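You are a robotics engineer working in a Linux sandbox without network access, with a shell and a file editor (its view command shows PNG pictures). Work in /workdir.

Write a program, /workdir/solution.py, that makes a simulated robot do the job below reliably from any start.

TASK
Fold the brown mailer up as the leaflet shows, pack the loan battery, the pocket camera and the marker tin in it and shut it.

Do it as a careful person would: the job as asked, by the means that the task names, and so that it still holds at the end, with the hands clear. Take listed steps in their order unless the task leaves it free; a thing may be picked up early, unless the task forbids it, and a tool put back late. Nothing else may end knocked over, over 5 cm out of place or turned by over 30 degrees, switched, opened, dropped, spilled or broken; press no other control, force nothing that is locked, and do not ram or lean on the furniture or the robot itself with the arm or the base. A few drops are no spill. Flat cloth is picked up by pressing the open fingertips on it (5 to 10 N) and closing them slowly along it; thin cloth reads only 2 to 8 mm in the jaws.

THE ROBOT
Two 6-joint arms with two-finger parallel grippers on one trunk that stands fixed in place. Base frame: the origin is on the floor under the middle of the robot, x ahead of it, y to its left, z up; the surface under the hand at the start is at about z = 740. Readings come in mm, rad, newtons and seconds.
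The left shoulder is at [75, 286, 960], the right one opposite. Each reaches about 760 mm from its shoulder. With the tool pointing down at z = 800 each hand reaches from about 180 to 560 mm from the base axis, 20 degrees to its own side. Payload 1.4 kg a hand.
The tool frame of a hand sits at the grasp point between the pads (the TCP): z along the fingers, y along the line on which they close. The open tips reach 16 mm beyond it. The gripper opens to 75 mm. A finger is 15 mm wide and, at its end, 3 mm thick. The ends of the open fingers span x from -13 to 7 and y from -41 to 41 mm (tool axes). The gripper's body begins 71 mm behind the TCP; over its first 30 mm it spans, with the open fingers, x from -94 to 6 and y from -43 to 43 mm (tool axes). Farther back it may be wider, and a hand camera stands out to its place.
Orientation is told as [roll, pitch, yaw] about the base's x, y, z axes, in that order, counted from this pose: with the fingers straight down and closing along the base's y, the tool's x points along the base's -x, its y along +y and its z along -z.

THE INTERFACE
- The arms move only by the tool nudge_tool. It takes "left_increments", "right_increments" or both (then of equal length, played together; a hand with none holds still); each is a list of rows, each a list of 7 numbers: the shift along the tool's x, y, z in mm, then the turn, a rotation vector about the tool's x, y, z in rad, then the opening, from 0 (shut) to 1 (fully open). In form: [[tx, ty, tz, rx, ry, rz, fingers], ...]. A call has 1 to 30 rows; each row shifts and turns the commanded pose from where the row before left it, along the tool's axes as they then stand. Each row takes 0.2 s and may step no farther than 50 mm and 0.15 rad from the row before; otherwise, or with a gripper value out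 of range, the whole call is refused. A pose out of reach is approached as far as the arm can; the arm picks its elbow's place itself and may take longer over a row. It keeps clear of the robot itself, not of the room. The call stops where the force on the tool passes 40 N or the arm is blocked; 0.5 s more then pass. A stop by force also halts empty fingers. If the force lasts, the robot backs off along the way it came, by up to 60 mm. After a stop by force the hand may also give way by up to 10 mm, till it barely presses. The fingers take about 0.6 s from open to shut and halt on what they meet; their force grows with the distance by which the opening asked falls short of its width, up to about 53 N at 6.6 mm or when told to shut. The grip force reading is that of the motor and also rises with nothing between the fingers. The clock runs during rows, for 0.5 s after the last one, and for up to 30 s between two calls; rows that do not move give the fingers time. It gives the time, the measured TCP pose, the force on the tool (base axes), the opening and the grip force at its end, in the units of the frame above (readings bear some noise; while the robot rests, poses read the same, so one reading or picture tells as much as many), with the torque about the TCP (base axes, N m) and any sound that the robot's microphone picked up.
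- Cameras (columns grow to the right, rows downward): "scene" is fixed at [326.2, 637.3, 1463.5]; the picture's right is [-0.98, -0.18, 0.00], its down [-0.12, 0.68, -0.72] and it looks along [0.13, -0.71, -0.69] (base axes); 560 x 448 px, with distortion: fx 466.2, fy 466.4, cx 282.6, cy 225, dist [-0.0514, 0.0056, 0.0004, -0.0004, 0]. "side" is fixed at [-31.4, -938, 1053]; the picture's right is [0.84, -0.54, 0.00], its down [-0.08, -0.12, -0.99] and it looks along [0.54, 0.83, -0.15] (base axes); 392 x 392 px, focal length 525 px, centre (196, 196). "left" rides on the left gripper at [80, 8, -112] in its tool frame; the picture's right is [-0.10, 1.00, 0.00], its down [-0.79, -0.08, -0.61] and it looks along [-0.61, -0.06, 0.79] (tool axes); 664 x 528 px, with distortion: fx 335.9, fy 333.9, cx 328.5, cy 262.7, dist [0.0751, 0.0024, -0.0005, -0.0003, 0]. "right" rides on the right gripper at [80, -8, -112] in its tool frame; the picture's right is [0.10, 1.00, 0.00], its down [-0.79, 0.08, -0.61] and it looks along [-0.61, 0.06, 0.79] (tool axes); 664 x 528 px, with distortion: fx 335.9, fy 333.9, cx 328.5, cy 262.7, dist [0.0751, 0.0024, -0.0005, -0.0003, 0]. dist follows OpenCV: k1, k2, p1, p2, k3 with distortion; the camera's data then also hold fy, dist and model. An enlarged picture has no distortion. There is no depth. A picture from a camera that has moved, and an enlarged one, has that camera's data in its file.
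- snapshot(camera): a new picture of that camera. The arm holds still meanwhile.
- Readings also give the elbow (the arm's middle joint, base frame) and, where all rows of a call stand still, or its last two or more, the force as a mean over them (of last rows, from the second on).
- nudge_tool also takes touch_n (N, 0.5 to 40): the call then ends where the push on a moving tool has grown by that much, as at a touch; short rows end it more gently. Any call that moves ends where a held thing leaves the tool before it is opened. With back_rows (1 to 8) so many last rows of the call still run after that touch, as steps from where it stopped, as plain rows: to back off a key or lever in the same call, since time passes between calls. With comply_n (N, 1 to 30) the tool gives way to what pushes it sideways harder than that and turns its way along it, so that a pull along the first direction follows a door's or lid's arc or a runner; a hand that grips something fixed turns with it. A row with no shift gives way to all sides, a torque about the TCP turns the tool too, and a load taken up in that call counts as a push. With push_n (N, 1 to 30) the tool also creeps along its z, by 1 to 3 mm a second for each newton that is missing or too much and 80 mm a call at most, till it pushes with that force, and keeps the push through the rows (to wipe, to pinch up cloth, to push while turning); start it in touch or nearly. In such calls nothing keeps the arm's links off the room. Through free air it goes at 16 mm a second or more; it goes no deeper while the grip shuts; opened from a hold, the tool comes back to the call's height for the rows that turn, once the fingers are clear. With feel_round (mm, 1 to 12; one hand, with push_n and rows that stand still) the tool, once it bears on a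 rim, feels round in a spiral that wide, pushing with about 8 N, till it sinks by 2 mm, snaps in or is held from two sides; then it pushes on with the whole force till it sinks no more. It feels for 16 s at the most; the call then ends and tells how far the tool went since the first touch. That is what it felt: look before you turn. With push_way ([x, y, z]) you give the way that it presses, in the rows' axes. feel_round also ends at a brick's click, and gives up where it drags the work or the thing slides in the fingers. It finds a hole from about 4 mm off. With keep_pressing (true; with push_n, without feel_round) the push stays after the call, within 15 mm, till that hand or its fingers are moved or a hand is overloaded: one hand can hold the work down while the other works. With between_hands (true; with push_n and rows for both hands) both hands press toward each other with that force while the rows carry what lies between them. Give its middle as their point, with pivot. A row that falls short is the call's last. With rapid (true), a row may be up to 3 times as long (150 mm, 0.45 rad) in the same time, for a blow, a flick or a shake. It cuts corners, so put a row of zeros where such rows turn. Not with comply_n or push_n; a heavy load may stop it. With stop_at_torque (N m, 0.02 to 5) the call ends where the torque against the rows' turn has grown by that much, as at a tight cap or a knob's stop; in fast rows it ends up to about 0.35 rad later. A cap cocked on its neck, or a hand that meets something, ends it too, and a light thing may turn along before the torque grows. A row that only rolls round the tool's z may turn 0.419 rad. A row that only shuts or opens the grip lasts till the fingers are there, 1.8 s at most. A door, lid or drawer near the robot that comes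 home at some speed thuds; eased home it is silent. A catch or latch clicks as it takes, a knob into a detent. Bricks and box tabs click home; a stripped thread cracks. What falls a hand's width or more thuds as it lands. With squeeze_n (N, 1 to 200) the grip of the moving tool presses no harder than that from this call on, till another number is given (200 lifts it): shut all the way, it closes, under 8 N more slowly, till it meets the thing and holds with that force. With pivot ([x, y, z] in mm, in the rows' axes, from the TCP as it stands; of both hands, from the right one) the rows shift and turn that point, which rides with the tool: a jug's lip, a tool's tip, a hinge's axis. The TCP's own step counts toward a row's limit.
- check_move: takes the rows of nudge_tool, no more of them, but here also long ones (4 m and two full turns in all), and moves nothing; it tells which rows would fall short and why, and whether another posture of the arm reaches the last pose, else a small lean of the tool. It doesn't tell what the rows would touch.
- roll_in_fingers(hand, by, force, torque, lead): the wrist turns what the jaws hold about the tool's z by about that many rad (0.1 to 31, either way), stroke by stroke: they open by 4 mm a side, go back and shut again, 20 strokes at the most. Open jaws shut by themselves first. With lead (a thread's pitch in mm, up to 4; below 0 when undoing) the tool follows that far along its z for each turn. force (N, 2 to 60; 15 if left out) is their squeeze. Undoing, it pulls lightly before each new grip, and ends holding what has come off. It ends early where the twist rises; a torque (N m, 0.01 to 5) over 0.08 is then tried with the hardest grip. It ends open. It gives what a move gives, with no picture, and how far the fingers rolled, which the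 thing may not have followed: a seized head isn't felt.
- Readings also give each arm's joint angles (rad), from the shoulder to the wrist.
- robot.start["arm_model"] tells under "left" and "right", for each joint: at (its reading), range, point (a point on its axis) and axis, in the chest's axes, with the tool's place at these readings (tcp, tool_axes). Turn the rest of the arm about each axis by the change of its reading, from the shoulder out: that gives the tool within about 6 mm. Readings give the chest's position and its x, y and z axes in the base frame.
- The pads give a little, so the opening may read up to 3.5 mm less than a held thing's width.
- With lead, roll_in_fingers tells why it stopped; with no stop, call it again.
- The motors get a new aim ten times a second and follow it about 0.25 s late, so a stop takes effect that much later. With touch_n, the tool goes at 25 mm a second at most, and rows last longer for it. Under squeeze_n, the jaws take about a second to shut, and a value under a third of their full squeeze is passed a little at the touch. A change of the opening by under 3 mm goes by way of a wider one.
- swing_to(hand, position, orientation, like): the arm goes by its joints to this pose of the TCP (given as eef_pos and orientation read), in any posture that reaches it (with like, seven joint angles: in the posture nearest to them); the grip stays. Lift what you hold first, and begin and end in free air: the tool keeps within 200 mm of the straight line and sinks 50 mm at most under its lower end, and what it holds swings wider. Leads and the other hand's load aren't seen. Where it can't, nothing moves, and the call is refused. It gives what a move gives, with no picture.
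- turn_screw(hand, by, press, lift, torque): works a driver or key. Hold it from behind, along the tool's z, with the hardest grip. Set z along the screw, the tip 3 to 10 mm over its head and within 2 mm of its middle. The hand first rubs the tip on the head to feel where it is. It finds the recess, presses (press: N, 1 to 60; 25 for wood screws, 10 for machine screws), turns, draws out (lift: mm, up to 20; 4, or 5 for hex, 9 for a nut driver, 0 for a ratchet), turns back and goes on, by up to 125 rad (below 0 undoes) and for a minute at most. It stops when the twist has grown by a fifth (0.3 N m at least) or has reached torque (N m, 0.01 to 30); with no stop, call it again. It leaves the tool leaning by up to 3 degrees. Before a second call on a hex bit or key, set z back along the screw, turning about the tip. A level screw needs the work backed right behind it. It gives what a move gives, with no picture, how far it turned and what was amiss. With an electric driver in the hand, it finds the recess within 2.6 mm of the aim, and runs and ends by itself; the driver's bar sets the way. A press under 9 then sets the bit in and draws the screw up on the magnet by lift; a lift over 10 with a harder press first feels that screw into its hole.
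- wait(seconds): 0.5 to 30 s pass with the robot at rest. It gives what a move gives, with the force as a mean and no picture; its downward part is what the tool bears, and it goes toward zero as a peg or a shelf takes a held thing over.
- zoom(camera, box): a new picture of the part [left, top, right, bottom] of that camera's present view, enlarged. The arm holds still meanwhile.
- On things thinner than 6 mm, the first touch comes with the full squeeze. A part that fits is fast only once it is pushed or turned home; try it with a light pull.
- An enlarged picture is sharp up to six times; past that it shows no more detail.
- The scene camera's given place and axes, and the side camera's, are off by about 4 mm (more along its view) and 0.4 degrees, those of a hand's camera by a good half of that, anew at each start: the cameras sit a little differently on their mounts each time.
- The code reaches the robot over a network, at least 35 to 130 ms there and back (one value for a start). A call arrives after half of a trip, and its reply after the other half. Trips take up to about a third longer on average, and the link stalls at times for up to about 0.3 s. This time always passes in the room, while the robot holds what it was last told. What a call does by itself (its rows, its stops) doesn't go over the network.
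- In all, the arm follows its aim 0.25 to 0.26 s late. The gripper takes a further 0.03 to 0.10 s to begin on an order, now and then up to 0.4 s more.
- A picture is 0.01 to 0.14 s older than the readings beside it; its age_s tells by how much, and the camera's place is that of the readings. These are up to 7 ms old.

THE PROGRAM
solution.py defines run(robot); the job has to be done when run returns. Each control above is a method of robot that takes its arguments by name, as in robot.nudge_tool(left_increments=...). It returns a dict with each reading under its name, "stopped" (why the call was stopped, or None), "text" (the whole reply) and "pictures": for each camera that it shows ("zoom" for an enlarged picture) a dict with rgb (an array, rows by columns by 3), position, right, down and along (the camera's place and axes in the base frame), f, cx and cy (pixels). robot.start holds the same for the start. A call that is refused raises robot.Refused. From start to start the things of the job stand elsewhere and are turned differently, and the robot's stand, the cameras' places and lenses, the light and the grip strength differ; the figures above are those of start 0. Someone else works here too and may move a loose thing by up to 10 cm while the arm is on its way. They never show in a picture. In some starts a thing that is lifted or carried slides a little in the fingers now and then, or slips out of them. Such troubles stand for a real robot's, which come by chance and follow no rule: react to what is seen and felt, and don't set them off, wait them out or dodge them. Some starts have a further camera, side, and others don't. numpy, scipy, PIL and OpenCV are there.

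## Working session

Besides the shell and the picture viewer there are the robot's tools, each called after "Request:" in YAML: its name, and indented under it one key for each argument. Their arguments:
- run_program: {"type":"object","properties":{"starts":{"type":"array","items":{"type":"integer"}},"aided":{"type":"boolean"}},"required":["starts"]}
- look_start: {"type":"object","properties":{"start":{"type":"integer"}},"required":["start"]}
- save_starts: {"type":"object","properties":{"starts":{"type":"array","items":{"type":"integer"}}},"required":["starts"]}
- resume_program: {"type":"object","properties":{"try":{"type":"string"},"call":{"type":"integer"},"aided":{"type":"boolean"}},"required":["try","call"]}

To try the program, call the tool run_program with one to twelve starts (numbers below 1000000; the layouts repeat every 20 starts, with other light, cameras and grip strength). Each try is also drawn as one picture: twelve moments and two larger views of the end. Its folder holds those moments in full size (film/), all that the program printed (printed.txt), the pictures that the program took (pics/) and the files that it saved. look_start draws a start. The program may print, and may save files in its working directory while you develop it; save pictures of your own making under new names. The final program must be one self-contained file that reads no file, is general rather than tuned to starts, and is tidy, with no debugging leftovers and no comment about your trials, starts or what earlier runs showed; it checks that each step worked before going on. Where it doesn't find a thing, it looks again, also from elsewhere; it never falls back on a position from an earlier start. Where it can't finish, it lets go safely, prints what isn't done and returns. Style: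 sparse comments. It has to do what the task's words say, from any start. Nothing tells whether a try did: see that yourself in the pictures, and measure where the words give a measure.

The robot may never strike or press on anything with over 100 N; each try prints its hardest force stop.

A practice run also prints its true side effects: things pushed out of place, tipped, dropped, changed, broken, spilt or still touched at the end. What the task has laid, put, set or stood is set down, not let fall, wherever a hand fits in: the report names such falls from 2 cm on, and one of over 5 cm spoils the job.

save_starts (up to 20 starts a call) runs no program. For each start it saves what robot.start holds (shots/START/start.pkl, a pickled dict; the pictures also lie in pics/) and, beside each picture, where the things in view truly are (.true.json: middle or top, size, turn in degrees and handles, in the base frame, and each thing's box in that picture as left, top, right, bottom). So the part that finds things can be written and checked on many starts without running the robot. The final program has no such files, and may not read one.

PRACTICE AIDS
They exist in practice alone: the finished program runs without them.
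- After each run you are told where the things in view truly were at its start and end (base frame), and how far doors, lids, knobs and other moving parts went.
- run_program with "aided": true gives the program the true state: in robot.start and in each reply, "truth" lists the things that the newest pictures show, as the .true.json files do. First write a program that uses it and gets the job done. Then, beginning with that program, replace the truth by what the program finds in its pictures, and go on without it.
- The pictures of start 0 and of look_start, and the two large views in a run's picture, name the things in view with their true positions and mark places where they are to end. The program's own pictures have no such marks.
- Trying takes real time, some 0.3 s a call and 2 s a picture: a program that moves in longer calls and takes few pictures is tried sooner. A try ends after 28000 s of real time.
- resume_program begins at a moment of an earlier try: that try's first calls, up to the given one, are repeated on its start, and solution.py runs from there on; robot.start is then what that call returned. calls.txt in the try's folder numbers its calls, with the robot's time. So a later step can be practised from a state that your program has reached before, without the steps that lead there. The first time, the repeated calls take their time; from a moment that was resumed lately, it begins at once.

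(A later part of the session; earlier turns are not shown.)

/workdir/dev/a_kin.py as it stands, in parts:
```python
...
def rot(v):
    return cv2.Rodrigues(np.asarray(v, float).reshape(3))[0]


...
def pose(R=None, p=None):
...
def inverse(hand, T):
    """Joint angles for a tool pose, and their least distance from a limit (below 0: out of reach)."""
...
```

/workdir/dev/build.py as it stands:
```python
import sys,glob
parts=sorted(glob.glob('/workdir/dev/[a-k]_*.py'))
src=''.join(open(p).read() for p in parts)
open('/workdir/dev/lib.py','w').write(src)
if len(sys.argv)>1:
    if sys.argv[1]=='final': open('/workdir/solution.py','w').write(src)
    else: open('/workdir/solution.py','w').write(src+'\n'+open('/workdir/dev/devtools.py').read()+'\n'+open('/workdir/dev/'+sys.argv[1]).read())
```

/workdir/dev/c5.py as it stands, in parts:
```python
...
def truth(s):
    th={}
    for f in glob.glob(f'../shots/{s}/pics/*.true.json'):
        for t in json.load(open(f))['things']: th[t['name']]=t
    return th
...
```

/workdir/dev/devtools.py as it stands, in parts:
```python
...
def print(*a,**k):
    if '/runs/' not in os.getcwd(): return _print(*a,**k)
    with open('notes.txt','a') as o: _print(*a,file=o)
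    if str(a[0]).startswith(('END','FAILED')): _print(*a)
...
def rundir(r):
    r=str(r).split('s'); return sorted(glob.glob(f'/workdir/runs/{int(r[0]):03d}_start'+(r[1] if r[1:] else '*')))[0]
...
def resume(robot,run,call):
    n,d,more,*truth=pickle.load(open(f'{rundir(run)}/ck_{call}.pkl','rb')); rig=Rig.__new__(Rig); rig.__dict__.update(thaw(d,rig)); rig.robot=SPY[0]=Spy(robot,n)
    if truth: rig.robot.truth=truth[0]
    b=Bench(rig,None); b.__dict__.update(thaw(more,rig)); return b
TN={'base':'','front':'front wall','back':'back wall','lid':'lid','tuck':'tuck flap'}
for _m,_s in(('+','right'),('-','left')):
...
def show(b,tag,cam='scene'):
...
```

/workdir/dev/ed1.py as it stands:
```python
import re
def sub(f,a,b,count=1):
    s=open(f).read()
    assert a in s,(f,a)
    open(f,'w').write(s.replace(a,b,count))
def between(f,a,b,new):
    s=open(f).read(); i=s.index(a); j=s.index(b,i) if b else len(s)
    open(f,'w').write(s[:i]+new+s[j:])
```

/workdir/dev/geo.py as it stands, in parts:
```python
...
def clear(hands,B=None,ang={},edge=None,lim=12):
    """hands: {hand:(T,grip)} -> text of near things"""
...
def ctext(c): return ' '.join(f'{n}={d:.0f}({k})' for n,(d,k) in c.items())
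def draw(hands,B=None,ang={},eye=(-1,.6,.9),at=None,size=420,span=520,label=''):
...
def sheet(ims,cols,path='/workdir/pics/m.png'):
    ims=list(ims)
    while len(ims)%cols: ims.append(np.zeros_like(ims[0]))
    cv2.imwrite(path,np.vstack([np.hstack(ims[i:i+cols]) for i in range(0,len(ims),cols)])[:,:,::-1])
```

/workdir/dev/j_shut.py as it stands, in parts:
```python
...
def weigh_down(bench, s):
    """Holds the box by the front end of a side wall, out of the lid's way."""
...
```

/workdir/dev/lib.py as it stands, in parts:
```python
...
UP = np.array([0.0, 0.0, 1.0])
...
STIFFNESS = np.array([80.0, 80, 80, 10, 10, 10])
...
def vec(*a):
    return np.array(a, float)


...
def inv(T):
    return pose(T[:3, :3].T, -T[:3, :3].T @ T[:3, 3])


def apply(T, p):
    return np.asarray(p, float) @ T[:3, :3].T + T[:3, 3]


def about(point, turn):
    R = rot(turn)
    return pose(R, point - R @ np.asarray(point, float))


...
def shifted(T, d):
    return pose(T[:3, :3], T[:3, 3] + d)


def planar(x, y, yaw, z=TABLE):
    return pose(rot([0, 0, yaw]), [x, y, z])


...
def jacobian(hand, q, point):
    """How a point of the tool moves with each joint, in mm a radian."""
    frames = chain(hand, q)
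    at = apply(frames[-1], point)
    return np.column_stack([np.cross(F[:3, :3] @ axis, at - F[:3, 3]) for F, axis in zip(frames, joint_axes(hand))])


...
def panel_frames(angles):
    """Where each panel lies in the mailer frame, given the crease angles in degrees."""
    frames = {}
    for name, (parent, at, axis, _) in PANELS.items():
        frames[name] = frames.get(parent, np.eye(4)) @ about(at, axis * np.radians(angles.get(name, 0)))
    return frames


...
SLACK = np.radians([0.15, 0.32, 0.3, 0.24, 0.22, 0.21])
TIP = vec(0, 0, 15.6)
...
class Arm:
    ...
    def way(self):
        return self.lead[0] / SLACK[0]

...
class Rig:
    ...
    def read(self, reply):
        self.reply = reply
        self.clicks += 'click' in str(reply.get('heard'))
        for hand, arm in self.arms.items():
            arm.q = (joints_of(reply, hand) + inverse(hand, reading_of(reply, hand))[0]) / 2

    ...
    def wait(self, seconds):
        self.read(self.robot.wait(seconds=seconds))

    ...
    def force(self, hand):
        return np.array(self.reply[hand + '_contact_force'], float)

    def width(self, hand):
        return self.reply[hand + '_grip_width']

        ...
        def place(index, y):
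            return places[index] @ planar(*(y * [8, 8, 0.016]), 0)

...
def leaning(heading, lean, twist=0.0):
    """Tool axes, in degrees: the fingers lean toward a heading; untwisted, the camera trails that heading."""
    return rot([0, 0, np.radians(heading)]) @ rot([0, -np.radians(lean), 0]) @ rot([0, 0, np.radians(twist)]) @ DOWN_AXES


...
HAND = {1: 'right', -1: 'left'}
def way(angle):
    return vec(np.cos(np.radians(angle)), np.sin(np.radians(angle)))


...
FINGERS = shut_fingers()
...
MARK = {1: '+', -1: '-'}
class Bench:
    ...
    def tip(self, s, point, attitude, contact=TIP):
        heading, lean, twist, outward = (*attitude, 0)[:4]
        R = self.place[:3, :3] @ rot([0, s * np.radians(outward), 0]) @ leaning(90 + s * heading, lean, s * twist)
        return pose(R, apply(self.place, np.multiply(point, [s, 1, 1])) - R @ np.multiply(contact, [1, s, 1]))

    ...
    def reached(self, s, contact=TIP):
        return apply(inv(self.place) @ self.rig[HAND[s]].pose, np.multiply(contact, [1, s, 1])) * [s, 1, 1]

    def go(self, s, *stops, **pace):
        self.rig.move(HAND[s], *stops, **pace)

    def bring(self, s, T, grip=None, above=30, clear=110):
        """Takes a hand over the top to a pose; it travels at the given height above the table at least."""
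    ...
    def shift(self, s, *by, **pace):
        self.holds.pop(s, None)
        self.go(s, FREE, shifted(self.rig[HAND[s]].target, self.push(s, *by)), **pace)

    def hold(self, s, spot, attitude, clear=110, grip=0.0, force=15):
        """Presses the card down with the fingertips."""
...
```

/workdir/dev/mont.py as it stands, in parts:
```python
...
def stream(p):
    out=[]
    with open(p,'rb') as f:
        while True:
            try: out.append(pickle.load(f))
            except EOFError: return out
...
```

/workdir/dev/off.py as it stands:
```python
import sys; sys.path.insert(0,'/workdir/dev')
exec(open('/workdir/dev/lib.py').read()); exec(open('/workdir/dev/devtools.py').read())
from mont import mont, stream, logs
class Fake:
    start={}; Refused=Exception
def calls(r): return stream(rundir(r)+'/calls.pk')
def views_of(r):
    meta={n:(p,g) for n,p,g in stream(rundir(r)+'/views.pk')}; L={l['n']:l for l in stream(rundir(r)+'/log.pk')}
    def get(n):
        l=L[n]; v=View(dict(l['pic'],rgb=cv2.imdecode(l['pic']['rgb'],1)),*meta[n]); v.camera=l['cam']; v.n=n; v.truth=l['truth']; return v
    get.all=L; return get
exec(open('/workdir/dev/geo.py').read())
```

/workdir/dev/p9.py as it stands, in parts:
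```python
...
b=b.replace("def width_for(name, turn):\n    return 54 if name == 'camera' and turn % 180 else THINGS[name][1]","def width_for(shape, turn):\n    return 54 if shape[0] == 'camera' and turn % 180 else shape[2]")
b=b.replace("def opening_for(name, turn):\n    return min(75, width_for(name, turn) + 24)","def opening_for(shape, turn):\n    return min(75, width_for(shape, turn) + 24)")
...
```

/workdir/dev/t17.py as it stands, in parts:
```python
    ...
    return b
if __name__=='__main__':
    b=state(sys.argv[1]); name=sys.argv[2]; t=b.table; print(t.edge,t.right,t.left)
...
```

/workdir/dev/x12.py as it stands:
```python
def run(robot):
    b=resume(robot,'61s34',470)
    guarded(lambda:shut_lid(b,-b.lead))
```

```bash
cd /workdir/dev; python3 - <<'E'
from ed1 import sub
sub('devtools.py',"    if truth: rig.robot.truth=truth[0]\n","    if truth: rig.robot.truth=truth[0]\n    rig.robot.start=dict(robot.start,pictures=rig.robot.snapshot(camera='scene')['pictures'])\n")
E
python3 build.py x12.py
```

```text
(no output)
```

Request:
resume_program:
  try: "061_start34"
  call: 470
  aided: true

```text
start 34: the program ran to its end; ended at 1020 s after 64 calls; force stops 0; side effects: kit box left roll is still touched; picture: runs/063_start34/film.png
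truly, at the start (base frame, mm): brown mailer middle [397.0, 130.0, 741.0], turned -105.0 degrees; loan battery middle [466.0, 350.0, 753.0], turned 179.0 degrees; brown mailer inside top [401.0, 129.0, 742.0], turned -105.0 degrees; pocket camera middle [566.0, -256.0, 753.0], turned 8.0 degrees; marker tin middle [519.0, -162.0, 752.0], turned 42.0 degrees; brown mailer front wall middle [323.0, 149.0, 741.0], turned to 0.0 degrees (shut 90.0, open 0.0); brown mailer left front ear middle [353.0, 260.0, 741.0], turned to -0.0 degrees (shut 90.0, open 0.0); brown mailer left outer wall middle [428.0, 248.0, 741.0], turned to 0.0 degrees (shut 90.0, open 0.0); brown mailer left wall top middle [435.0, 275.0, 741.0], turned to -0.0 degrees (shut 90.0, open 0.0); brown mailer left inner wall middle [442.0, 302.0, 741.0], turned to -0.0 degrees (shut 90.0, open 0.0); marker block middle [359.0, -445.0, 752.0], turned 82.0 degrees; brown mailer left back ear middle [499.0, 222.0, 741.0], turned to 0.0 degrees (shut 90.0, open 0.0); brown mailer back wall middle [471.0, 110.0, 741.0], turned to -0.0 degrees (shut 90.0, open 0.0); brown mailer right front ear middle [295.0, 37.0, 741.0], turned to 0.0 degrees (shut 90.0, open 0.0); marker block middle [359.0, -545.0, 752.0], turned 6.0 degrees; brown mailer right outer wall middle [366.0, 12.0, 741.0], turned to 0.0 degrees (shut 90.0, open 0.0)
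truly, at the end (base frame, mm): brown mailer middle [393.0, 12.0, 741.0], turned -91.0 degrees; loan battery middle [401.0, 70.0, 755.0], turned 179.0 degrees; brown mailer inside top [397.0, 12.0, 742.0], turned -91.0 degrees; pocket camera middle [393.0, -50.0, 756.0], turned -82.0 degrees; marker tin middle [398.0, 9.0, 754.0], turned 16.0 degrees; brown mailer left front ear middle [364.0, 106.0, 767.0], turned to 89.4 degrees (shut 90.0, open 0.0); brown mailer left wall top middle [395.0, 106.0, 793.0], turned to 93.4 degrees (shut 90.0, open 0.0); brown mailer left outer wall middle [395.0, 108.0, 767.0], turned to 89.5 degrees (shut 90.0, open 0.0); brown mailer left inner wall middle [395.0, 103.0, 767.0], turned to 85.8 degrees (shut 90.0, open 0.0); brown mailer left lid wing middle [414.0, 98.0, 838.0], turned to 93.4 degrees (shut 90.0, open 0.0); brown mailer left back ear middle [423.0, 105.0, 765.0], turned to 89.5 degrees (shut 90.0, open 0.0); brown mailer front wall middle [340.0, 13.0, 767.0], turned to 85.9 degrees (shut 90.0, open 0.0); brown mailer right lid wing middle [410.0, -75.0, 838.0], turned to 93.8 degrees (shut 90.0, open 0.0); brown mailer lid middle [431.0, 11.0, 841.0], turned to 12.4 degrees (shut 90.0, open 0.0); brown mailer tuck flap middle [396.0, 12.0, 895.0], turned to 62.5 degrees (shut 90.0, open 0.0); brown mailer back wall middle [443.0, 11.0, 767.0], turned to 91.3 degrees (shut 90.0, open 0.0)
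truly, parts that move: brown mailer front wall turns from 90 (shut) to 0 (open) degrees: 0 at the start, 0 to 88.5 on the way, 85.9 at the end; brown mailer left front ear turns from 90 (shut) to 0 (open) degrees: -0 at the start, -0 to 89.4 on the way, 89.4 at the end; brown mailer left outer wall turns from 90 (shut) to 0 (open) degrees: 0 at the start, 0 to 89.6 on the way, 89.5 at the end; brown mailer left wall top turns from 90 (shut) to 0 (open) degrees: -0 at the start, -0 to 93.4 on the way, 93.4 at the end; brown mailer left inner wall turns from 90 (shut) to 0 (open) degrees: -0 at the start, -0 to 86.9 on the way, 85.8 at the end; brown mailer left back ear turns from 90 (shut) to 0 (open) degrees: 0 at the start, 0 to 89.5 on the way, 89.5 at the end; brown mailer back wall turns from 90 (shut) to 0 (open) degrees: -0 at the start, -0 to 91.5 on the way, 91.3 at the end; brown mailer right front ear turns from 90 (shut) to 0 (open) degrees: 0 at the start, 0 to 89.4 on the way, 89.4 at the end
FAILED could not tuck the flap in ensure<shut_lid<<lambda><guarded
END t 1019.2 calls 534 cpu 2
```

```bash
cd /workdir/dev; cat ../runs/063_start34/notes.txt
```

```text
   471 STEP tuck the flap in
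   474 corner [ 92.4 -40.5  51. ]
   478 steered [1.9 5.1 9. ] [0. 0. 0.]:  F=88 B=92 lid=37 tuck=109 w+=94 fe-=89 be-=90 o-=90 t-=93 i-=86 w-=94 | -1,1,-0 tilt 0
   480 steered [  6.6  -0.4 -13.6] [-3.8  1.5 -7. ]:  lid=14 tuck=59 | -1,1,-0 tilt 0
   482 steered [1.2 2.9 2. ] [-3.2  6.4  3.7]:   | -1,2,-0 tilt 0
   484 entered [-1.9  3.4  6.2]:  fe+=89 | -1,2,-0 tilt 0
   489 support 289 24
  489 SEE lid=11 | moved -1,2,-0 | err 0.2,-2.5,0.1 lid:-3 w-:+3 0.2s t=956 
   489 STEP tuck the flap in
   493 steered [2.1 4.1 5. ] [0. 0. 0.]:  lid=36 tuck=112 | -0,2,-0 tilt 0
   495 steered [ 0.7  3.1 -0.3] [-3.   1.7 -3.9]:  lid=34 tuck=114 | -0,2,-0 tilt 0
   497 steered [ 5.8  0.6 -5.3] [-5.2  2.1 -3.6]:  lid=15 tuck=64 | -0,2,-0 tilt 0
   499 entered [-1.1  2.4  3.3]:   | -0,2,-0 tilt 0
   504 support 258 32
  504 SEE lid=12 tuck=61 | moved -0,2,-0 | err 0.9,-1.7,0.3 B:+4 lid:-6 w+:+4 w-:+3 0.2s t=978 
   504 STEP tuck the flap in
   508 steered [0.4 3.4 5. ] [0. 0. 0.]:  lid=35 tuck=113 | -1,2,-0 tilt 0
   510 steered [ 3.7  0.6 -7.2] [-2.6  0.3 -4. ]:  lid=15 tuck=65 | -1,2,-0 tilt 0
   512 steered [ 3.5  2.4 -0.9] [-2.9  3.   1.7]:   | -1,2,-0 tilt 0
   514 entered [-0.7  3.7  4.7]:   | -1,2,-0 tilt 0
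   519 support 275 19
  519 SEE F=87 lid=12 tuck=61 | moved -1,2,-0 | err 0.3,-2.0,0.1 lid:-3 0.2s t=998 
   519 STEP tuck the flap in
   523 steered [1.8 2.4 2.5] [0. 0. 0.]:  lid=36 tuck=112 | -0,2,-0 tilt 0
   525 steered [ 0.7  3.4 -0.4] [-1.8  1.3 -1.9]:  lid=16 tuck=66 | -0,2,-0 tilt 0
   527 steered [ 5.2  0.5 -2.7] [-4.3  1.8 -1.6]:   | -0,2,-0 tilt 0
   529 entered [-0.4  4.   3.1]:   | -0,2,-0 tilt 0
   534 support 254 28
  534 SEE lid=12 tuck=62 | moved -0,2,-0 | err 0.6,-1.7,0.1 lid:-4 0.2s t=1019 
FAILED could not tuck the flap in ensure<shut_lid<<lambda><guarded
END t 1019.2 calls 534 cpu 2
```

```bash
cd /workdir/dev; python3 mont.py 63s34:478 63s34:493 63s34:495 63s34:508 2 560
```

```text
4
```

View /workdir/pics/m.png

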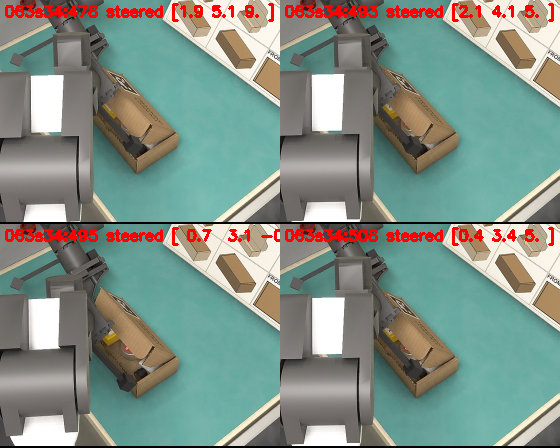

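```bash
cd /workdir/dev; cat > t21.py <<'E'
"""python3 t21.py run ckrun ckcall: finger on tuck at each shown moment"""
exec(open('/workdir/dev/off.py').read())
r=sys.argv[1]
class R(Fake):
    def snapshot(s,**k): return {'pictures':{}}
os.chdir('/tmp'); b=resume(R(),sys.argv[2],int(sys.argv[3])); s=-b.lead; arm=b.rig[HAND[s]]
C={c[0]:c for c in calls(r)}; tr={}
for e in stream(rundir(r)+'/log.pk'):
    for t in e['truth'] or []: tr[t['name']]=t
    if 'steered' in e['tag'] or 'entered' in e['tag']:
        rep=C[e['n']][3]; b.rig.read(rep); ang={k:tr['brown mailer '+n]['now'] for k,n in TN.items() if n and 'brown mailer '+n in tr}
        F=b.place@panel_frames(ang)['tuck']; P=apply(inv(F)@arm.pose,FINGERS); i=P[:,2].argmax()
        print(e['n'],'B %.0f lid %.0f t %.0f'%(ang['back'],ang['lid'],ang['tuck']),'contact u %.0f r %.1f gap %.1f'%(P[i,0],P[i,1]-202.2,-P[i,2]),FINGERS[i],'tip',b.reached(s),'F',b.rig.force(HAND[s])@b.place[:3,:3])
E
python3 t21.py 63s34 61s34 470
```

```text
Traceback (most recent call last):
  File "/workdir/dev/t21.py", line 11, in <module>
    rep=C[e['n']][3]; b.rig.read(rep); ang={k:tr['brown mailer '+n]['now'] for k,n in TN.items() if n and 'brown mailer '+n in tr}
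                      ~~~~~~~~~~^^^^^
  File "<string>", line 493, in read
  File "<string>", line 149, in joints_of
KeyError: 'left_joint angles'
```

```bash
cd /workdir/dev; sed -i "s/rep=C\[e\['n'\]\]\[3\]/rep=C[e['n']-1][3]/" t21.py; python3 t21.py 63s34 61s34 470
```

```text
478 B 92 lid 37 t 109 contact u -23 r 12.5 gap -1.9 [ 6.  -2.4 15.6] tip [-28.1 -20.7 121.3] F [ 1.7 -3.   5. ]
480 B 92 lid 14 t 59 contact u -19 r 39.8 gap -83.4 [ 6.   2.4 15.6] tip [-23.4 -36.3  83.1] F [ 0.5  1.6 -0.5]
482 B 92 lid 14 t 59 contact u -25 r 42.3 gap -84.4 [ 6.   2.4 15.6] tip [-28.8 -39.3  83.1] F [-0.5  0.5  0.8]
484 B 91 lid 14 t 59 contact u -28 r 41.6 gap -107.4 [ 6.   2.4 15.6] tip [-31.9 -44.5  60.9] F [-1.2  0.4  0. ]
493 B 91 lid 36 t 112 contact u -23 r 18.5 gap -1.8 [ 6.  -2.4 15.6] tip [-28.2 -21.8 117.3] F [-1.2 -0.9  3.2]
495 B 91 lid 34 t 114 contact u -24 r 45.7 gap -1.9 [ 6.  -2.4 15.6] tip [-29.7 -32.8  96.4] F [ 0.3 -0.3  1.4]
497 B 91 lid 15 t 64 contact u -20 r 49.6 gap -87.9 [ 6.   2.4 15.6] tip [-24.6 -41.6  75.8] F [ 0.1  0.1 -1.7]
499 B 91 lid 15 t 64 contact u -27 r 50.2 gap -106.1 [ 6.   2.4 15.6] tip [-31.5 -45.5  58. ] F [-0.7 -0.1  0.9]
508 B 91 lid 35 t 113 contact u -24 r 19.2 gap -1.3 [ 6.  -2.4 15.6] tip [-29.1 -21.8 117.3] F [-1.4  0.1  1.7]
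510 B 91 lid 15 t 65 contact u -21 r 46.9 gap -71.3 [ 6.   2.4 15.6] tip [-25.9 -34.6  89.6] F [-0.6 -0.2  0.1]
512 B 91 lid 15 t 65 contact u -22 r 49.8 gap -81.4 [ 6.   2.4 15.6] tip [-26.1 -39.   80.2] F [ 0.7  0.3 -0.1]
514 B 91 lid 15 t 65 contact u -26 r 51.1 gap -102.6 [ 6.   2.4 15.6] tip [-30.2 -43.5  59.5] F [0.4 0.1 0.9]
523 B 91 lid 36 t 112 contact u -23 r 20.9 gap -2.1 [ 6.  -2.4 15.6] tip [-28.5 -22.9 114.8] F [-1.  -1.4  3. ]
525 B 91 lid 16 t 66 contact u -25 r 46.3 gap -63.3 [ 6.   2.4 15.6] tip [-29.5 -32.   96.3] F [-1.1  0.2  0.7]
527 B 91 lid 16 t 65 contact u -21 r 52.1 gap -83.0 [ 6.   2.4 15.6] tip [-25.1 -41.2  78.3] F [ 1.  -0.3  1.4]
529 B 91 lid 16 t 65 contact u -27 r 51.5 gap -103.7 [ 6.   2.4 15.6] tip [-30.7 -43.5  57.8] F [0.8 0.1 1.8]
```

```bash
cd /workdir/dev; cat > t20.py <<'E'
exec(open('/workdir/dev/off.py').read())
base={'front':88,'back':91,'wing+':93,'wing-':93,**{n+m:90 for n in('outer','top','inner','front ear','back ear') for m in'+-'}}
def fork(b,s,lid,t,lean,w,r,u,tw,th):
    fr=panel_frames({**base,'lid':lid,'tuck':t}); p=apply(fr['tuck'],[u,202.2+r,0]); c,sn=way(lean)
    T=b.tip(s,p+w/2*vec(0,c,sn),(0,lean,tw))
    return about(apply(T,TIP),T[:3,1]*np.radians(th))@T,w/75
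KEYS=((0,48,0,50,35),(17,80,0,50,31),(35,113,1,31,28),(50,113,16,31,28),(63,113,29,31,28),(72,109,37,31,28))
def test(*a):
    worst={}
    for s,xc in ((1,390),(-1,390),(1,440),(-1,440)):
        b=Bench(None,planar(xc,10,-np.pi/2)); H=b.tip(s,(91,-41,55),(88,57,-90),(0,-2.4,15.6))
        for key in KEYS:
            for k,(d,w) in clear({HAND[s]:(H,0),HAND[-s]:fork(b,-s,*key,*a)},b.place,{**base,'lid':key[0],'tuck':key[1]},None,30).items():
                k=k.replace(HAND[s][0]+':','A:').replace(HAND[-s][0]+':','B:').replace(MARK[s],'A').replace(MARK[-s],'B')
                if k[:2]=='A:' or k in('B:tuck','B:lid'): continue
                if d<worst.get(k,(99,))[0]: worst[k]=(d,f'{w} {s} {xc} {key[0]}')
    return worst
if __name__=='__main__':
  for u in (0,-25):
    for tw in (90,-90):
        for th in (-20,0,20): print(u,tw,th,ctext(test(u,tw,th)))
E
python3 t20.py
```

```text
0 90 -20 B:front=4(tip 1 390 72) B:reach=-14( -1 440 0)
0 90 0 B:reach=-63( -1 440 0) B:front=3(tip 1 390 72)
0 90 20 B:reach=-108( -1 440 0) B:wingA=19(finger 1 390 72) arms=6(cam/j5 -1 390 72) B:front=3(tip -1 390 72)
0 -90 -20 B:reach=-70( -1 390 72) arms=5(body/cam -1 390 63) B:front=4(tip -1 390 72)
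0 -90 0 B:reach=-36( -1 390 72) B:front=3(tip 1 390 72)
0 -90 20 B:reach=-15( -1 390 50) B:wingB=19(finger 1 390 72) B:front=3(tip 1 390 72)
-25 90 -20 B:reach=-27( -1 440 0) B:front=2(tip 1 390 72)
-25 90 0 B:reach=-78( -1 440 0) B:wingA=28(finger 1 390 72) arms=21(body/finger 1 390 72) B:front=3(tip 1 390 72)
-25 90 20 B:reach=-126( -1 440 0) B:wingA=11(finger -1 390 72) arms=-3(body/body 1 390 63) B:front=2(tip -1 390 72) B:front earA=21(finger -1 390 72) B:outerA=22(finger -1 390 72) B:topA=21(finger -1 390 72) B:innerA=21(finger -1 390 72)
-25 -90 -20 B:reach=-81( -1 440 0) arms=-1(cam/cam -1 440 72) B:front=2(tip 1 390 72)
-25 -90 0 B:reach=-40( -1 390 72) B:front=3(tip 1 390 72)
-25 -90 20 B:reach=-20( -1 390 50) B:wingB=22(finger -1 440 72) B:front=2(tip 1 390 72)
```

```bash
cd /workdir/dev; cat > t22.py <<'E'
__name__='x'; exec(open('/workdir/dev/t20.py').read())
def fork(b,s,lid,t,lean,w,r,u,tw,th,psi):
    fr=panel_frames({**base,'lid':lid,'tuck':t}); p=apply(fr['tuck'],[u,202.2+r,0]); c,sn=way(lean)
    R=rot([np.radians(lean),0,0])@rot([0,0,np.radians(s*psi)])@rot([0,s*np.radians(th),0])@leaning(90,0,s*tw)
    R=b.place[:3,:3]@R; return pose(R,apply(b.place,(p+w/2*vec(0,c,sn))*[s,1,1])-R@TIP),w/75
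if len(sys.argv)<2:
 for tw in (90,-90):
  print('tw',tw,'rows psi, cols th',list(range(-15,76,15)))
  for psi in (-40,-25,-10,10,25,40):
    row=[]
    for th in range(-15,76,15):
        m=[min(inverse(HAND[s],fork(Bench(None,planar(xc,10,-np.pi/2)),s,*key,10,tw,th,psi)[0])[1] for s in (1,-1) for xc in (390,440)) for key in (KEYS[0],KEYS[2],KEYS[-1])]
        row.append('%4d%4d%4d'%tuple(np.array(m)*100))
    print('%4d'%psi,' |'.join(row))
E
python3 t22.py; grep -n "JOINT_LOW\s*=\|JOINT_HIGH\s*=\|STIFFNESS =" a_kin.py
```

```text
tw 90 rows psi, cols th [-15, 0, 15, 30, 45, 60, 75]
 -40 -125 -63  63 | -72  -6 100 | -12  56  76 |  51 111  49 | 115  79   4 |  83  52 -57 |  59  23 -98
 -25 -116 -56  63 | -68  -3  99 | -15  54  76 |  41 105  50 | 100  85  23 |  91  60 -33 |  70  37 -77
 -10 -102 -44  69 | -62   2  98 | -18  51  78 |  26  92  54 |  73  94  37 |  68  72   7 |  49  53 -35
  10  -77 -19  80 | -51  13  97 | -25  44  80 |   0  68  62 |  24  79  51 |  46  52  47 |  23  25  45
  25  -53   3  75 | -41  23  90 | -30  37  77 | -22  45  66 | -21  46  54 | -30  32  41 | -57  -2  18
  40  -27  27  70 | -30  30  65 | -36  28  53 | -45  20  41 | -57   3  28 | -74 -40   9 | -95 -76 -18
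tw -90 rows psi, cols th [-15, 0, 15, 30, 45, 60, 75]
 -40  -88 -97-105 | -86 -95-108 | -84 -93 -94 | -84 -93 -77 | -86 -94 -65 | -91 -96 -75 | -99-101 -92
 -25  -63 -72-102 | -57 -66 -82 | -53 -62 -63 | -52 -60 -49 | -57 -63 -42 | -67 -72 -51 | -85 -88 -73
 -10  -49 -46 -76 | -29 -37 -53 | -23 -31 -34 | -20 -28 -21 | -23 -30 -16 | -36 -41 -18 | -63 -67 -32
  10  -44 -11 -39 | -21   0 -14 |   7   8   2 |  22  15  15 |  25  19  23 |  25  17  27 |  11   0  26
  25  -38  14 -10 | -27  26  12 | -18  37  28 | -18  46  41 | -20  46  52 | -28  36  64 | -51   2  43
  40  -32  29  20 | -37  29  39 | -44  25  53 | -53  14  65 | -65  -6  78 | -80 -39  79 | -99 -65  54
16:STIFFNESS = np.array([80.0, 80, 80, 10, 10, 10])
17:JOINT_LOW = np.array([-2.583, -1.535, 0.035, -1.535, 0.035, -2.059])
18:JOINT_HIGH = np.array([3.019, 2.059, 3.054, 1.535, 3.106, 2.059])
```

```bash
cd /workdir/dev; cat > t23.py <<'E'
__name__='x'; exec(open('/workdir/dev/t20.py').read())
def fork(b,s,lid,t,lean,w,r,u,th):
    fr=panel_frames({**base,'lid':lid,'tuck':t}); p=apply(fr['tuck'],[u,202.2+r,0]); c,sn=way(lean)
    R=b.place[:3,:3]@rot([np.radians(lean),0,0])@leaning(90+s*90,th)
    return pose(R,apply(b.place,(p+w/2*vec(0,c,sn))*[s,1,1])-R@vec(6,0,15.6)),w/75
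for u in (20,0,-20):
    for th in (35,42,50): print(u,th,ctext(test(u,th)))
b=Bench(None,planar(410,10,-np.pi/2)); s=1
sheet([draw({HAND[s]:(b.tip(s,(91,-41,55),(88,57,-90),(0,-2.4,15.6)),0),HAND[-s]:fork(b,-s,*k,0,42)},b.place,{**base,'lid':k[0],'tuck':k[1]},eye=e,span=330,size=330) for e in((-1,0,.3),(0,-1,.02)) for k in KEYS[::2]+KEYS[-1:]],4)
E
python3 t23.py
```

```text
20 35 B:front=3(tip 1 390 72) B:reach=27( -1 440 0)
20 42 B:front=3(tip 1 390 72)
20 50 B:front=3(tip 1 390 72)
0 35 B:front=5(tip -1 390 72) B:reach=19( -1 440 0)
0 42 B:front=6(tip 1 390 72)
0 50 B:front=5(tip 1 390 72)
-20 35 B:front=3(tip 1 390 72) B:reach=11( -1 440 0)
-20 42 B:front=3(tip 1 390 72) B:reach=30( -1 440 0)
-20 50 B:wingB=25(cam -1 390 63) B:front=3(tip 1 390 72) B:front earB=29(cam 1 440 72) B:outerB=26(cam 1 440 72) B:topB=27(cam 1 440 72)
```

View /workdir/pics/m.png

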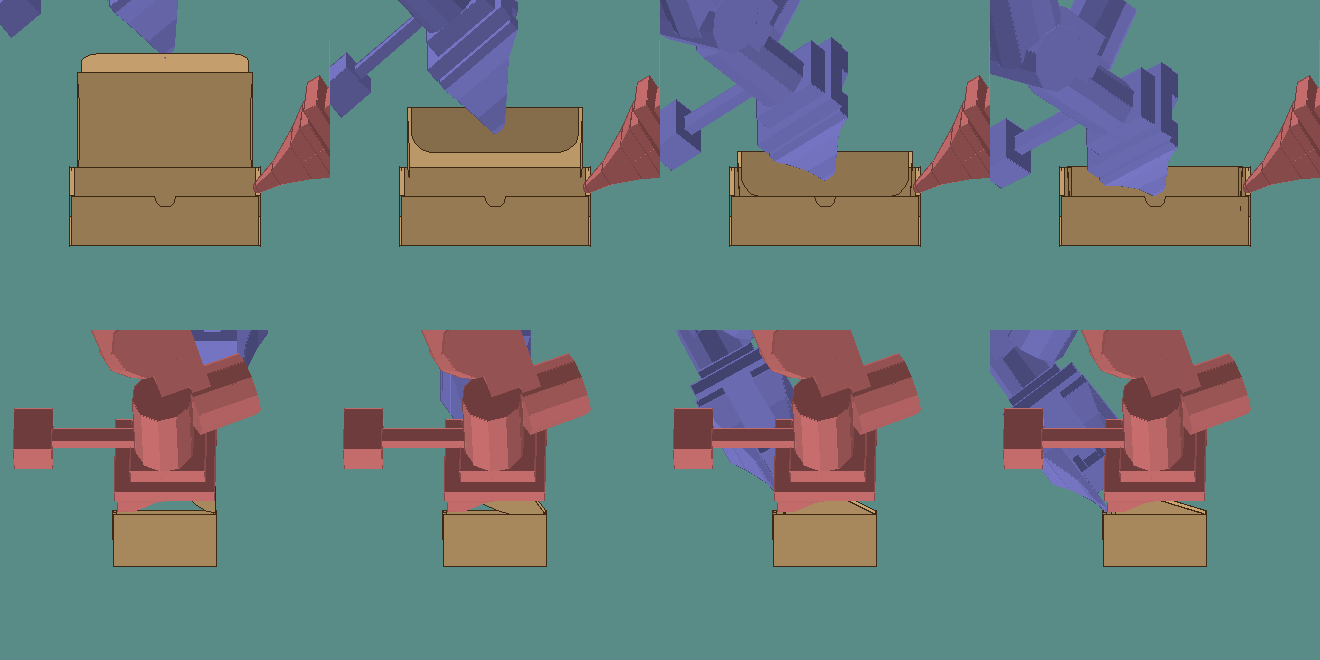

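```bash
cd /workdir/dev; cat > p12.py <<'E'
from ed1 import sub, between
between('j_shut.py','def on_tuck','def press_lid','''def fork(bench, s, angles, panel, along, width, lean):
    """The open fingers stand astride the lid's front edge: one tip bears on the tuck flap or the lid, so far from that edge."""
    side = 1 if panel == 'tuck' else -1
    point = apply(panel_frames({**bench.angles, **angles})[panel], [15 * -s, 202.2 + side * along, 0]) + side * width / 2 * vec(0, *way(lean))
    R = bench.place[:3, :3] @ rot([np.radians(lean), 0, 0]) @ leaning(90 + s * 90, 44)
    return pose(R, apply(bench.place, point) - R @ [6, 0, 15.6]), width / 75


def steering(bench, s, back, lid, tuck, along=28, width=31, on_tuck=2.6, on_lid=1.0):
    angles = {'back': back, 'lid': lid, 'tuck': tuck}
    frames = panel_frames(angles)
    return (*fork(bench, s, angles, 'tuck', along, width, max(0, back + lid + tuck / 2 - 180)),
            bench.place[:3, :3] @ (on_tuck * frames['tuck'][:3, 2] + on_lid * frames['lid'][:3, 2]))


def tuck_in(bench, s, most=113):
    """One finger lowers the lid while the other keeps the tuck flap inside the front wall. Bent much farther, it would not hold."""
    rig, hand = bench.rig, HAND[s]
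    back, lid, tuck = (bench.angles[name] for name in ('back', 'lid', 'tuck'))
    weigh_down(bench, -s)
    bench.bring(s, steering(bench, s, back, lid, tuck - 12, 36, 50)[0], 50 / 75, 20, 225)
    bent = max(35, lid + 4)
    bench.go(s, *[steering(bench, s, np.interp(t, (0, 0.3), (back, 91)), lid + (bent - lid) * t, tuck + (most - tuck) * t, 36 - 8 * t,
                           np.interp(t, (0.6, 1), (50, 31)), np.interp(t, (0, 0.6, 1), (0.3, 1.8, 2.7)), t == 1)
                  for t in np.linspace(0, 1, 9)], step=14)
    trim, aim = np.zeros(3), steering(bench, s, 91, bent, most)[0]
    for start, goal in itertools.pairwise((bent, max(bent, 45), max(bent, 55), 72)):
        show(bench, 'steered %s %s' % (bench.reached(s) - apply(inv(bench.place) @ aim, TIP) * [s, 1, 1], trim))
        trim = np.clip(trim + 0.7 * (aim - rig[hand].pose)[:3, 3], -7, 7)
        stops = [steering(bench, s, 91, a, most) for a in np.linspace(start, goal, 5)]
        bench.go(s, *[(shifted(T, trim), *rest) for T, *rest in stops], step=5)
        aim = stops[-1][0]
    show(bench, 'entered %s' % (bench.reached(s) - apply(inv(bench.place) @ aim, TIP) * [s, 1, 1]))

    def on_lid(lid, force, width=50, lean=10):
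        return *fork(bench, s, {'back': 91, 'lid': lid}, 'lid', 28, width, lean), -force * UP
    bench.go(s, on_lid(73, 1, 35, 24), on_lid(74, 1), step=4)
    bench.angles.update(back=91, lid=74, tuck=97)
    show(bench, 'entered, opened', HAND[-s])
    show(bench, 'entered, opened')
    bench.shift(-s, 12, 0, 12, step=8)
    bench.shift(-s, 40, 0, 30)
    bench.go(s, *[on_lid(a, f) for a, f in ((82, 2), (87, 3), (90, 6), (91, 9))], step=3)
    bench.angles.update(lid=90, tuck=90)
    show(bench, 'pressed')
    rig.wait(20)
    bench.shift(s, 0, 0, 45, step=6)
    show(bench, 'released')
    rig.wait(10)


''')
E
python3 p12.py; python3 --version; python3 build.py x12.py; python3 build.py
```

```text
Python 3.13.15
```

```bash
cd /workdir/dev; python3 build.py x12.py; cat build.py
```

```text
import sys,glob
parts=sorted(glob.glob('/workdir/dev/[a-k]_*.py'))
src=''.join(open(p).read() for p in parts)
open('/workdir/dev/lib.py','w').write(src)
if len(sys.argv)>1:
    if sys.argv[1]=='final': open('/workdir/solution.py','w').write(src)
    else: open('/workdir/solution.py','w').write(src+'\n'+open('/workdir/dev/devtools.py').read()+'\n'+open('/workdir/dev/'+sys.argv[1]).read())
```

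Request:
resume_program:
  try: "061_start34"
  call: 470
  aided: true

```text
start 34: the program ran to its end; ended at 1125 s after 66 calls; force stops 0; side effects: none; picture: runs/064_start34/film.png
truly, at the start (base frame, mm): brown mailer middle [397.0, 130.0, 741.0], turned -105.0 degrees; loan battery middle [466.0, 350.0, 753.0], turned 179.0 degrees; brown mailer inside top [401.0, 129.0, 742.0], turned -105.0 degrees; pocket camera middle [566.0, -256.0, 753.0], turned 8.0 degrees; marker tin middle [519.0, -162.0, 752.0], turned 42.0 degrees; brown mailer front wall middle [323.0, 149.0, 741.0], turned to 0.0 degrees (shut 90.0, open 0.0); brown mailer left front ear middle [353.0, 260.0, 741.0], turned to -0.0 degrees (shut 90.0, open 0.0); brown mailer left outer wall middle [428.0, 248.0, 741.0], turned to 0.0 degrees (shut 90.0, open 0.0); brown mailer left wall top middle [435.0, 275.0, 741.0], turned to -0.0 degrees (shut 90.0, open 0.0); brown mailer left inner wall middle [442.0, 302.0, 741.0], turned to -0.0 degrees (shut 90.0, open 0.0); marker block middle [359.0, -445.0, 752.0], turned 82.0 degrees; brown mailer left back ear middle [499.0, 222.0, 741.0], turned to 0.0 degrees (shut 90.0, open 0.0); brown mailer back wall middle [471.0, 110.0, 741.0], turned to -0.0 degrees (shut 90.0, open 0.0); brown mailer right front ear middle [295.0, 37.0, 741.0], turned to 0.0 degrees (shut 90.0, open 0.0); marker block middle [359.0, -545.0, 752.0], turned 6.0 degrees; brown mailer right outer wall middle [366.0, 12.0, 741.0], turned to 0.0 degrees (shut 90.0, open 0.0)
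truly, at the end (base frame, mm): loan battery middle [407.0, 74.0, 755.0], turned 178.0 degrees; marker tin middle [402.0, 13.0, 754.0], turned 15.0 degrees; brown mailer right wall top middle [393.0, -78.0, 793.0], turned to 89.6 degrees (shut 90.0, open 0.0); brown mailer left wall top middle [402.0, 110.0, 793.0], turned to 92.6 degrees (shut 90.0, open 0.0); brown mailer right front ear middle [364.0, -76.0, 766.0], turned to 89.4 degrees (shut 90.0, open 0.0); brown mailer left front ear middle [372.0, 111.0, 766.0], turned to 89.4 degrees (shut 90.0, open 0.0); brown mailer right lid wing middle [393.0, -70.0, 772.0], turned to 93.8 degrees (shut 90.0, open 0.0); brown mailer right outer wall middle [393.0, -80.0, 767.0], turned to 89.5 degrees (shut 90.0, open 0.0); brown mailer right inner wall middle [393.0, -75.0, 768.0], turned to 89.6 degrees (shut 90.0, open 0.0); brown mailer left lid wing middle [401.0, 102.0, 772.0], turned to 93.4 degrees (shut 90.0, open 0.0); brown mailer left outer wall middle [402.0, 112.0, 767.0], turned to 89.5 degrees (shut 90.0, open 0.0); brown mailer left inner wall middle [402.0, 107.0, 767.0], turned to 86.6 degrees (shut 90.0, open 0.0); brown mailer lid middle [398.0, 16.0, 791.0], turned to 91.5 degrees (shut 90.0, open 0.0); brown mailer left back ear middle [430.0, 108.0, 765.0], turned to 89.4 degrees (shut 90.0, open 0.0); brown mailer front wall middle [346.0, 18.0, 767.0], turned to 88.4 degrees (shut 90.0, open 0.0); brown mailer tuck flap middle [348.0, 18.0, 766.0], turned to 87.9 degrees (shut 90.0, open 0.0)
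truly, parts that move: brown mailer front wall turns from 90 (shut) to 0 (open) degrees: 0 at the start, 0 to 88.5 on the way, 88.4 at the end; brown mailer left front ear turns from 90 (shut) to 0 (open) degrees: -0 at the start, -0 to 89.5 on the way, 89.4 at the end; brown mailer left outer wall turns from 90 (shut) to 0 (open) degrees: 0 at the start, 0 to 89.7 on the way, 89.5 at the end; brown mailer left wall top turns from 90 (shut) to 0 (open) degrees: -0 at the start, -0 to 92.7 on the way, 92.6 at the end; brown mailer left inner wall turns from 90 (shut) to 0 (open) degrees: -0 at the start, -0 to 86.9 on the way, 86.6 at the end; brown mailer left back ear turns from 90 (shut) to 0 (open) degrees: 0 at the start, 0 to 89.5 on the way, 89.4 at the end; brown mailer back wall turns from 90 (shut) to 0 (open) degrees: -0 at the start, -0 to 91.5 on the way, 90.8 at the end; brown mailer right front ear turns from 90 (shut) to 0 (open) degrees: 0 at the start, 0 to 89.4 on the way, 89.4 at the end
FAILED could not shut the lid ensure<shut_lid<<lambda><guarded
END t 1124.8 calls 536 cpu 2
```

```bash
cd /workdir/dev; cat ../runs/064_start34/notes.txt
```

```text
   471 STEP tuck the flap in
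   474 corner [ 92.6 -40.9  51. ]
   478 steered [-3.5  9.2  8.9] [0. 0. 0.]:  F=88 B=92 lid=27 tuck=118 w+=94 fe-=90 be-=90 o-=90 t-=93 i-=86 w-=94 | 0,1,-0 tilt 0
   480 steered [-1.3  7.9  3.8] [-6.1 -2.3 -6.1]:  lid=39 tuck=122 | 0,1,-0 tilt 0
   482 steered [-2.2  6.8  7. ] [-7. -3. -7.]:  lid=48 | 0,1,-0 tilt 0
   484 entered [-1.8  3.4  8.9]:  lid=64 tuck=119 | 0,1,-0 tilt 0
   486 entered, opened:  lid=68 tuck=103 | 0,1,-0 tilt 0
   487 entered, opened:   | 0,1,-0 tilt 0
   491 pressed:  lid=91 tuck=89 fe+=89 | 0,1,-0 tilt 0
   494 released:  t+=90 | -1,1,-0 tilt 0
   500 support 353 43
  500 SEE o+=90 i+=90 | moved -1,1,-0 | err 0.3,-0.3,0.0 lid:-8 w-:+3 0.3s t=995 TRACKBAD
   500 STEP shut the lid
   504 pressed:   | -0,0,-0 tilt 0
   507 released:   | -1,2,-1 tilt 0
   512 support 408 62
  512 SEE  | moved -1,2,-1 | err -0.1,-1.8,0.2 lid:-7 w-:+3 0.2s t=1038 TRACKBAD
   512 STEP shut the lid
   516 pressed:   | 0,2,-0 tilt 0
   519 released:   | -2,4,-0 tilt 0
   524 support 418 50
  524 SEE  | moved -2,4,-0 | err 0.3,-1.9,-0.0 lid:-7 w-:+3 0.2s t=1081 
   524 STEP shut the lid
   528 pressed:   | -0,2,0 tilt 0
   531 released:   | -1,3,-1 tilt 0
   536 support 417 57
  536 SEE  | moved -1,3,-1 | err -0.0,-1.5,0.6 lid:-7 w-:+3 0.2s t=1125 TRACKBAD
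FAILED could not shut the lid ensure<shut_lid<<lambda><guarded
END t 1124.8 calls 536 cpu 2
```

```bash
cd /workdir/dev; cat > t21.py <<'E'
"""python3 t21.py run ckrun ckcall: fingers on tuck at each shown moment"""
exec(open('/workdir/dev/off.py').read())
r=sys.argv[1]
class R(Fake):
    def snapshot(s,**k): return {'pictures':{}}
os.chdir('/tmp'); b=resume(R(),sys.argv[2],int(sys.argv[3])); s=-b.lead; arm=b.rig[HAND[s]]; h=HAND[s]
C={c[0]:c for c in calls(r)}; tr={}; cmd=arm.command; CM={}
for n,k,a,rep in calls(r):
    for row in a.get(h+'_increments',[]): cmd=cmd@pose(rot(row[3:6]),row[:3])
    CM[n]=cmd
for e in stream(rundir(r)+'/log.pk'):
    for t in e['truth'] or []: tr[t['name']]=t
    if ('steered' in e['tag'] or 'entered' in e['tag']) and h+'_joint angles' in C[e['n']-1][3]:
        rep=C[e['n']-1][3]; b.rig.read(rep); ang={k:tr['brown mailer '+n]['now'] for k,n in TN.items() if n and 'brown mailer '+n in tr}
        w=b.rig.width(h); fr=panel_frames(ang); out=''
        for sg in (1,-1):
            p=apply(inv(b.place)@arm.pose,[6,sg*w/2,15.6])
            for k in ('tuck','lid'):
                q=apply(inv(fr[k]),p)
                if abs(q[2])<10: out+=' %s %.1f gap %.1f'%(k,q[1]-202.2,-q[2])
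        dq=inverse(h,CM[e['n']])[0]-arm.q-arm.trim; J=jacobian(h,arm.q,TIP)
        print(e['n'],'B %.0f lid %.0f t %.0f w %.1f'%(ang['back'],ang['lid'],ang['tuck'],w),out,'F',b.rig.force(h)@b.place[:3,:3],'dq',np.degrees(dq).round(2).tolist(),'gf',rep[h+'_finger_force'])
print(np.round(b.place[:3,:3].T@J@np.diag(1/STIFFNESS)@J.T@b.place[:3,:3]/1000,1)); print(np.round(b.place[:3,:3].T@J*SLACK,1))
E
python3 t21.py 64s34 61s34 470
```

```text
478 B 92 lid 27 t 118 w 29.5  tuck 27.4 gap -0.2 lid -24.1 gap 1.6 F [0.1 1.  3.1] dq [-0.19, 0.73, 1.03, 0.48, 1.35, -0.28] gf 1.9
480 B 92 lid 39 t 122 w 30.8  tuck 30.4 gap -1.4 lid -29.5 gap 1.7 F [ 1.  -1.9  2.9] dq [0.0, 0.41, 0.51, 2.07, 0.85, -0.07] gf 1.4
482 B 92 lid 48 t 121 w 30.7  tuck 31.1 gap -0.5 lid -28.0 gap 0.7 F [-1.3  1.3  1. ] dq [-0.21, 0.46, 0.72, 1.75, 0.58, -0.23] gf 1.4
484 B 92 lid 64 t 119 w 30.8  tuck 31.0 gap -0.5 lid -27.2 gap 0.2 F [0.1 0.6 3. ] dq [-0.32, 0.94, 0.58, 1.4, 0.96, -0.15] gf 2.6
486 B 92 lid 68 t 103 w 50.0  lid -33.6 gap 1.2 F [-0.5  0.5  0.5] dq [-0.19, 0.78, 0.23, 2.15, -0.78, 0.44] gf 0.2
[[ 5.5 -0.6 -3.9]
 [-0.6  7.4  3.3]
 [-3.9  3.3  5.3]]
[[-0.8  0.6  1.4  0.6  0.4 -0. ]
 [-0.9 -0.6 -1.5 -0.7  0.5 -0.2]
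 [ 0.  -2.4 -1.7 -0.5 -0.1 -0. ]]
```

```bash
cd /workdir/dev; cat ov.py; cat tr.py
```

```text
"""python3 ov.py RUN CALL: tracker fit (red) and truth (green) drawn on the views"""
exec(open('/workdir/dev/tr.py').read().split("if __name__")[0])
for r,c,t,views,T,ta,tall,tilt in cases(sys.argv[1]):
    if c!=int(sys.argv[2]): continue
    V=views(); p,a,e=_track(V,t['place'],t['angles'],t['ranges'],t['locked']); ims=[]
    print(difference(inv(T)@p)*[1,1,1,57,57,57],{short(k):round(x) for k,x in a.items() if abs(x)>1},{k:round(x,1) for k,x in e.items()})
    for v in V:
        im=cv2.resize(v.rgb.astype('u1'),None,fx=2,fy=2); U=[]
        for P_,A,col in((T,{**t['angles'],**tall},(0,255,0)),(p,a,(255,0,0))):
            P,pan,m,miss,found,clear=match_edges(v,stacked(P_,A),2.4); uv=v.project(P)*2+.5; U.append(uv)
            for x,f in zip(uv,found):
                if np.isfinite(x).all(): cv2.circle(im,tuple(np.int32(np.clip(x,-9,5000))),2 if f else 1,col,-1)
            print(v.camera,found.sum(),(clear&~found).sum())
        U=np.vstack(U); lo=np.clip(U.min(0)-30,0,None).astype(int); hi=np.clip(U.max(0)+30,0,im.shape[1::-1]).astype(int)
        im=im[lo[1]:hi[1],lo[0]:hi[0]]; ims.append(cv2.resize(im,None,fx=700/len(im),fy=700/len(im),interpolation=cv2.INTER_AREA))
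    cv2.imwrite('/workdir/pics/m.png',np.hstack([i[:699] for i in ims])[:,:,::-1])
"""python3 tr.py RUN[,RUN] [v]: tracker against truth on logged inspections"""
exec(open('/workdir/dev/off.py').read()); DRY=True
from mont import rundirs
class S_: pass
def cases(runs):
    for r in [d.split('/')[-1].replace('_start','s') for x in runs.split(',') for d in rundirs(x)]:
        if not os.path.exists(rundir(r)+'/tracks.pk'): continue
        get=views_of(r)
        for t in stream(rundir(r)+'/tracks.pk'):
            spy=S_(); spy.truth=t['truth']; spy.n=max(t['ns']); m=spy.truth.get('brown mailer')
            if t['off'] is None or m is None or m['n']<min(t['ns']) or m['centre'][2]<735: continue
            T=t['off']@tplace(spy)
            if gap(T,t['place'])[0]>130: continue
            yield r,spy.n,t,lambda t=t,get=get:[get(n) for n in t['ns']],T,tangles(spy,len(t['ns'])-1),tangles(spy),m['tilt']
def merged(x,locked): return {k:(v+x.get('inner'+k[3:],0) if k[:3]=='top' else v) for k,v in x.items() if k[:5]!='inner' and k not in locked}
if __name__=='__main__':
    n=bad=0; t0=time.time(); E=[]
    for r,c,t,views,T,ta,tall,tilt in cases(sys.argv[1]):
        if len(sys.argv)>2 and f'{r[1:]}:{c}' not in sys.argv[2].split(','): continue
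        V=views(); p,a,e=_track(V,t['place'],t['angles'],t['ranges'],t['locked']); d=difference(inv(T)@p)
        err={k:merged(a,t['locked'])[k]-v for k,v in merged(tall,t['locked']).items() if k in ta}; n+=1
        isbad=np.hypot(*d[:2])>4.5 or abs(d[5])>.04 or any(abs(x)>7 for x in err.values()); bad+=isbad
        if isbad or len(sys.argv)>2:
            print(r,c,len(V),'tilt',tilt,f'err {d[0]:.0f},{d[1]:.0f},{np.degrees(d[5]):.0f}',' '.join(f'{short(k)}:{x:+.0f}(={merged(tall,[])[k]:.0f})' for k,x in err.items() if abs(x)>4),list(map(short,t['ranges'])),'sup',support(V,p,a),'true',support(V,T,{**t['angles'],**tall}),'moved',round(gap(T,t['place'])[0]))
    print(n,'cases',bad,'bad',round(time.time()-t0),'s')
```

```bash
cd /workdir/dev; python3 build.py; python3 ov.py 64s34 512
```

```text
[-0.1 -1.8  0.   0.   0.   0.2] {'F': 89, 'B': 91, 'lid': 84, 'tuck': 87, 'fe+': 90, 'be+': 90, 'o+': 90, 't+': 90, 'i+': 90, 'w+': 96, 'fe-': 90, 'be-': 90, 'o-': 90, 't-': 90, 'i-': 90, 'w-': 96} {'x': np.float64(0.2), 'y': np.float64(0.2), 'yaw': np.float64(0.1), 'front': np.float64(0.5), 'back': np.float64(0.3), 'lid': np.float64(0.4), 'tuck': np.float64(0.5), 'wing+': np.float64(3.0), 'wing-': np.float64(3.0)}
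scene 86 1
scene 64 24
right 167 33
right 139 24
left 130 83
left 199 19
```

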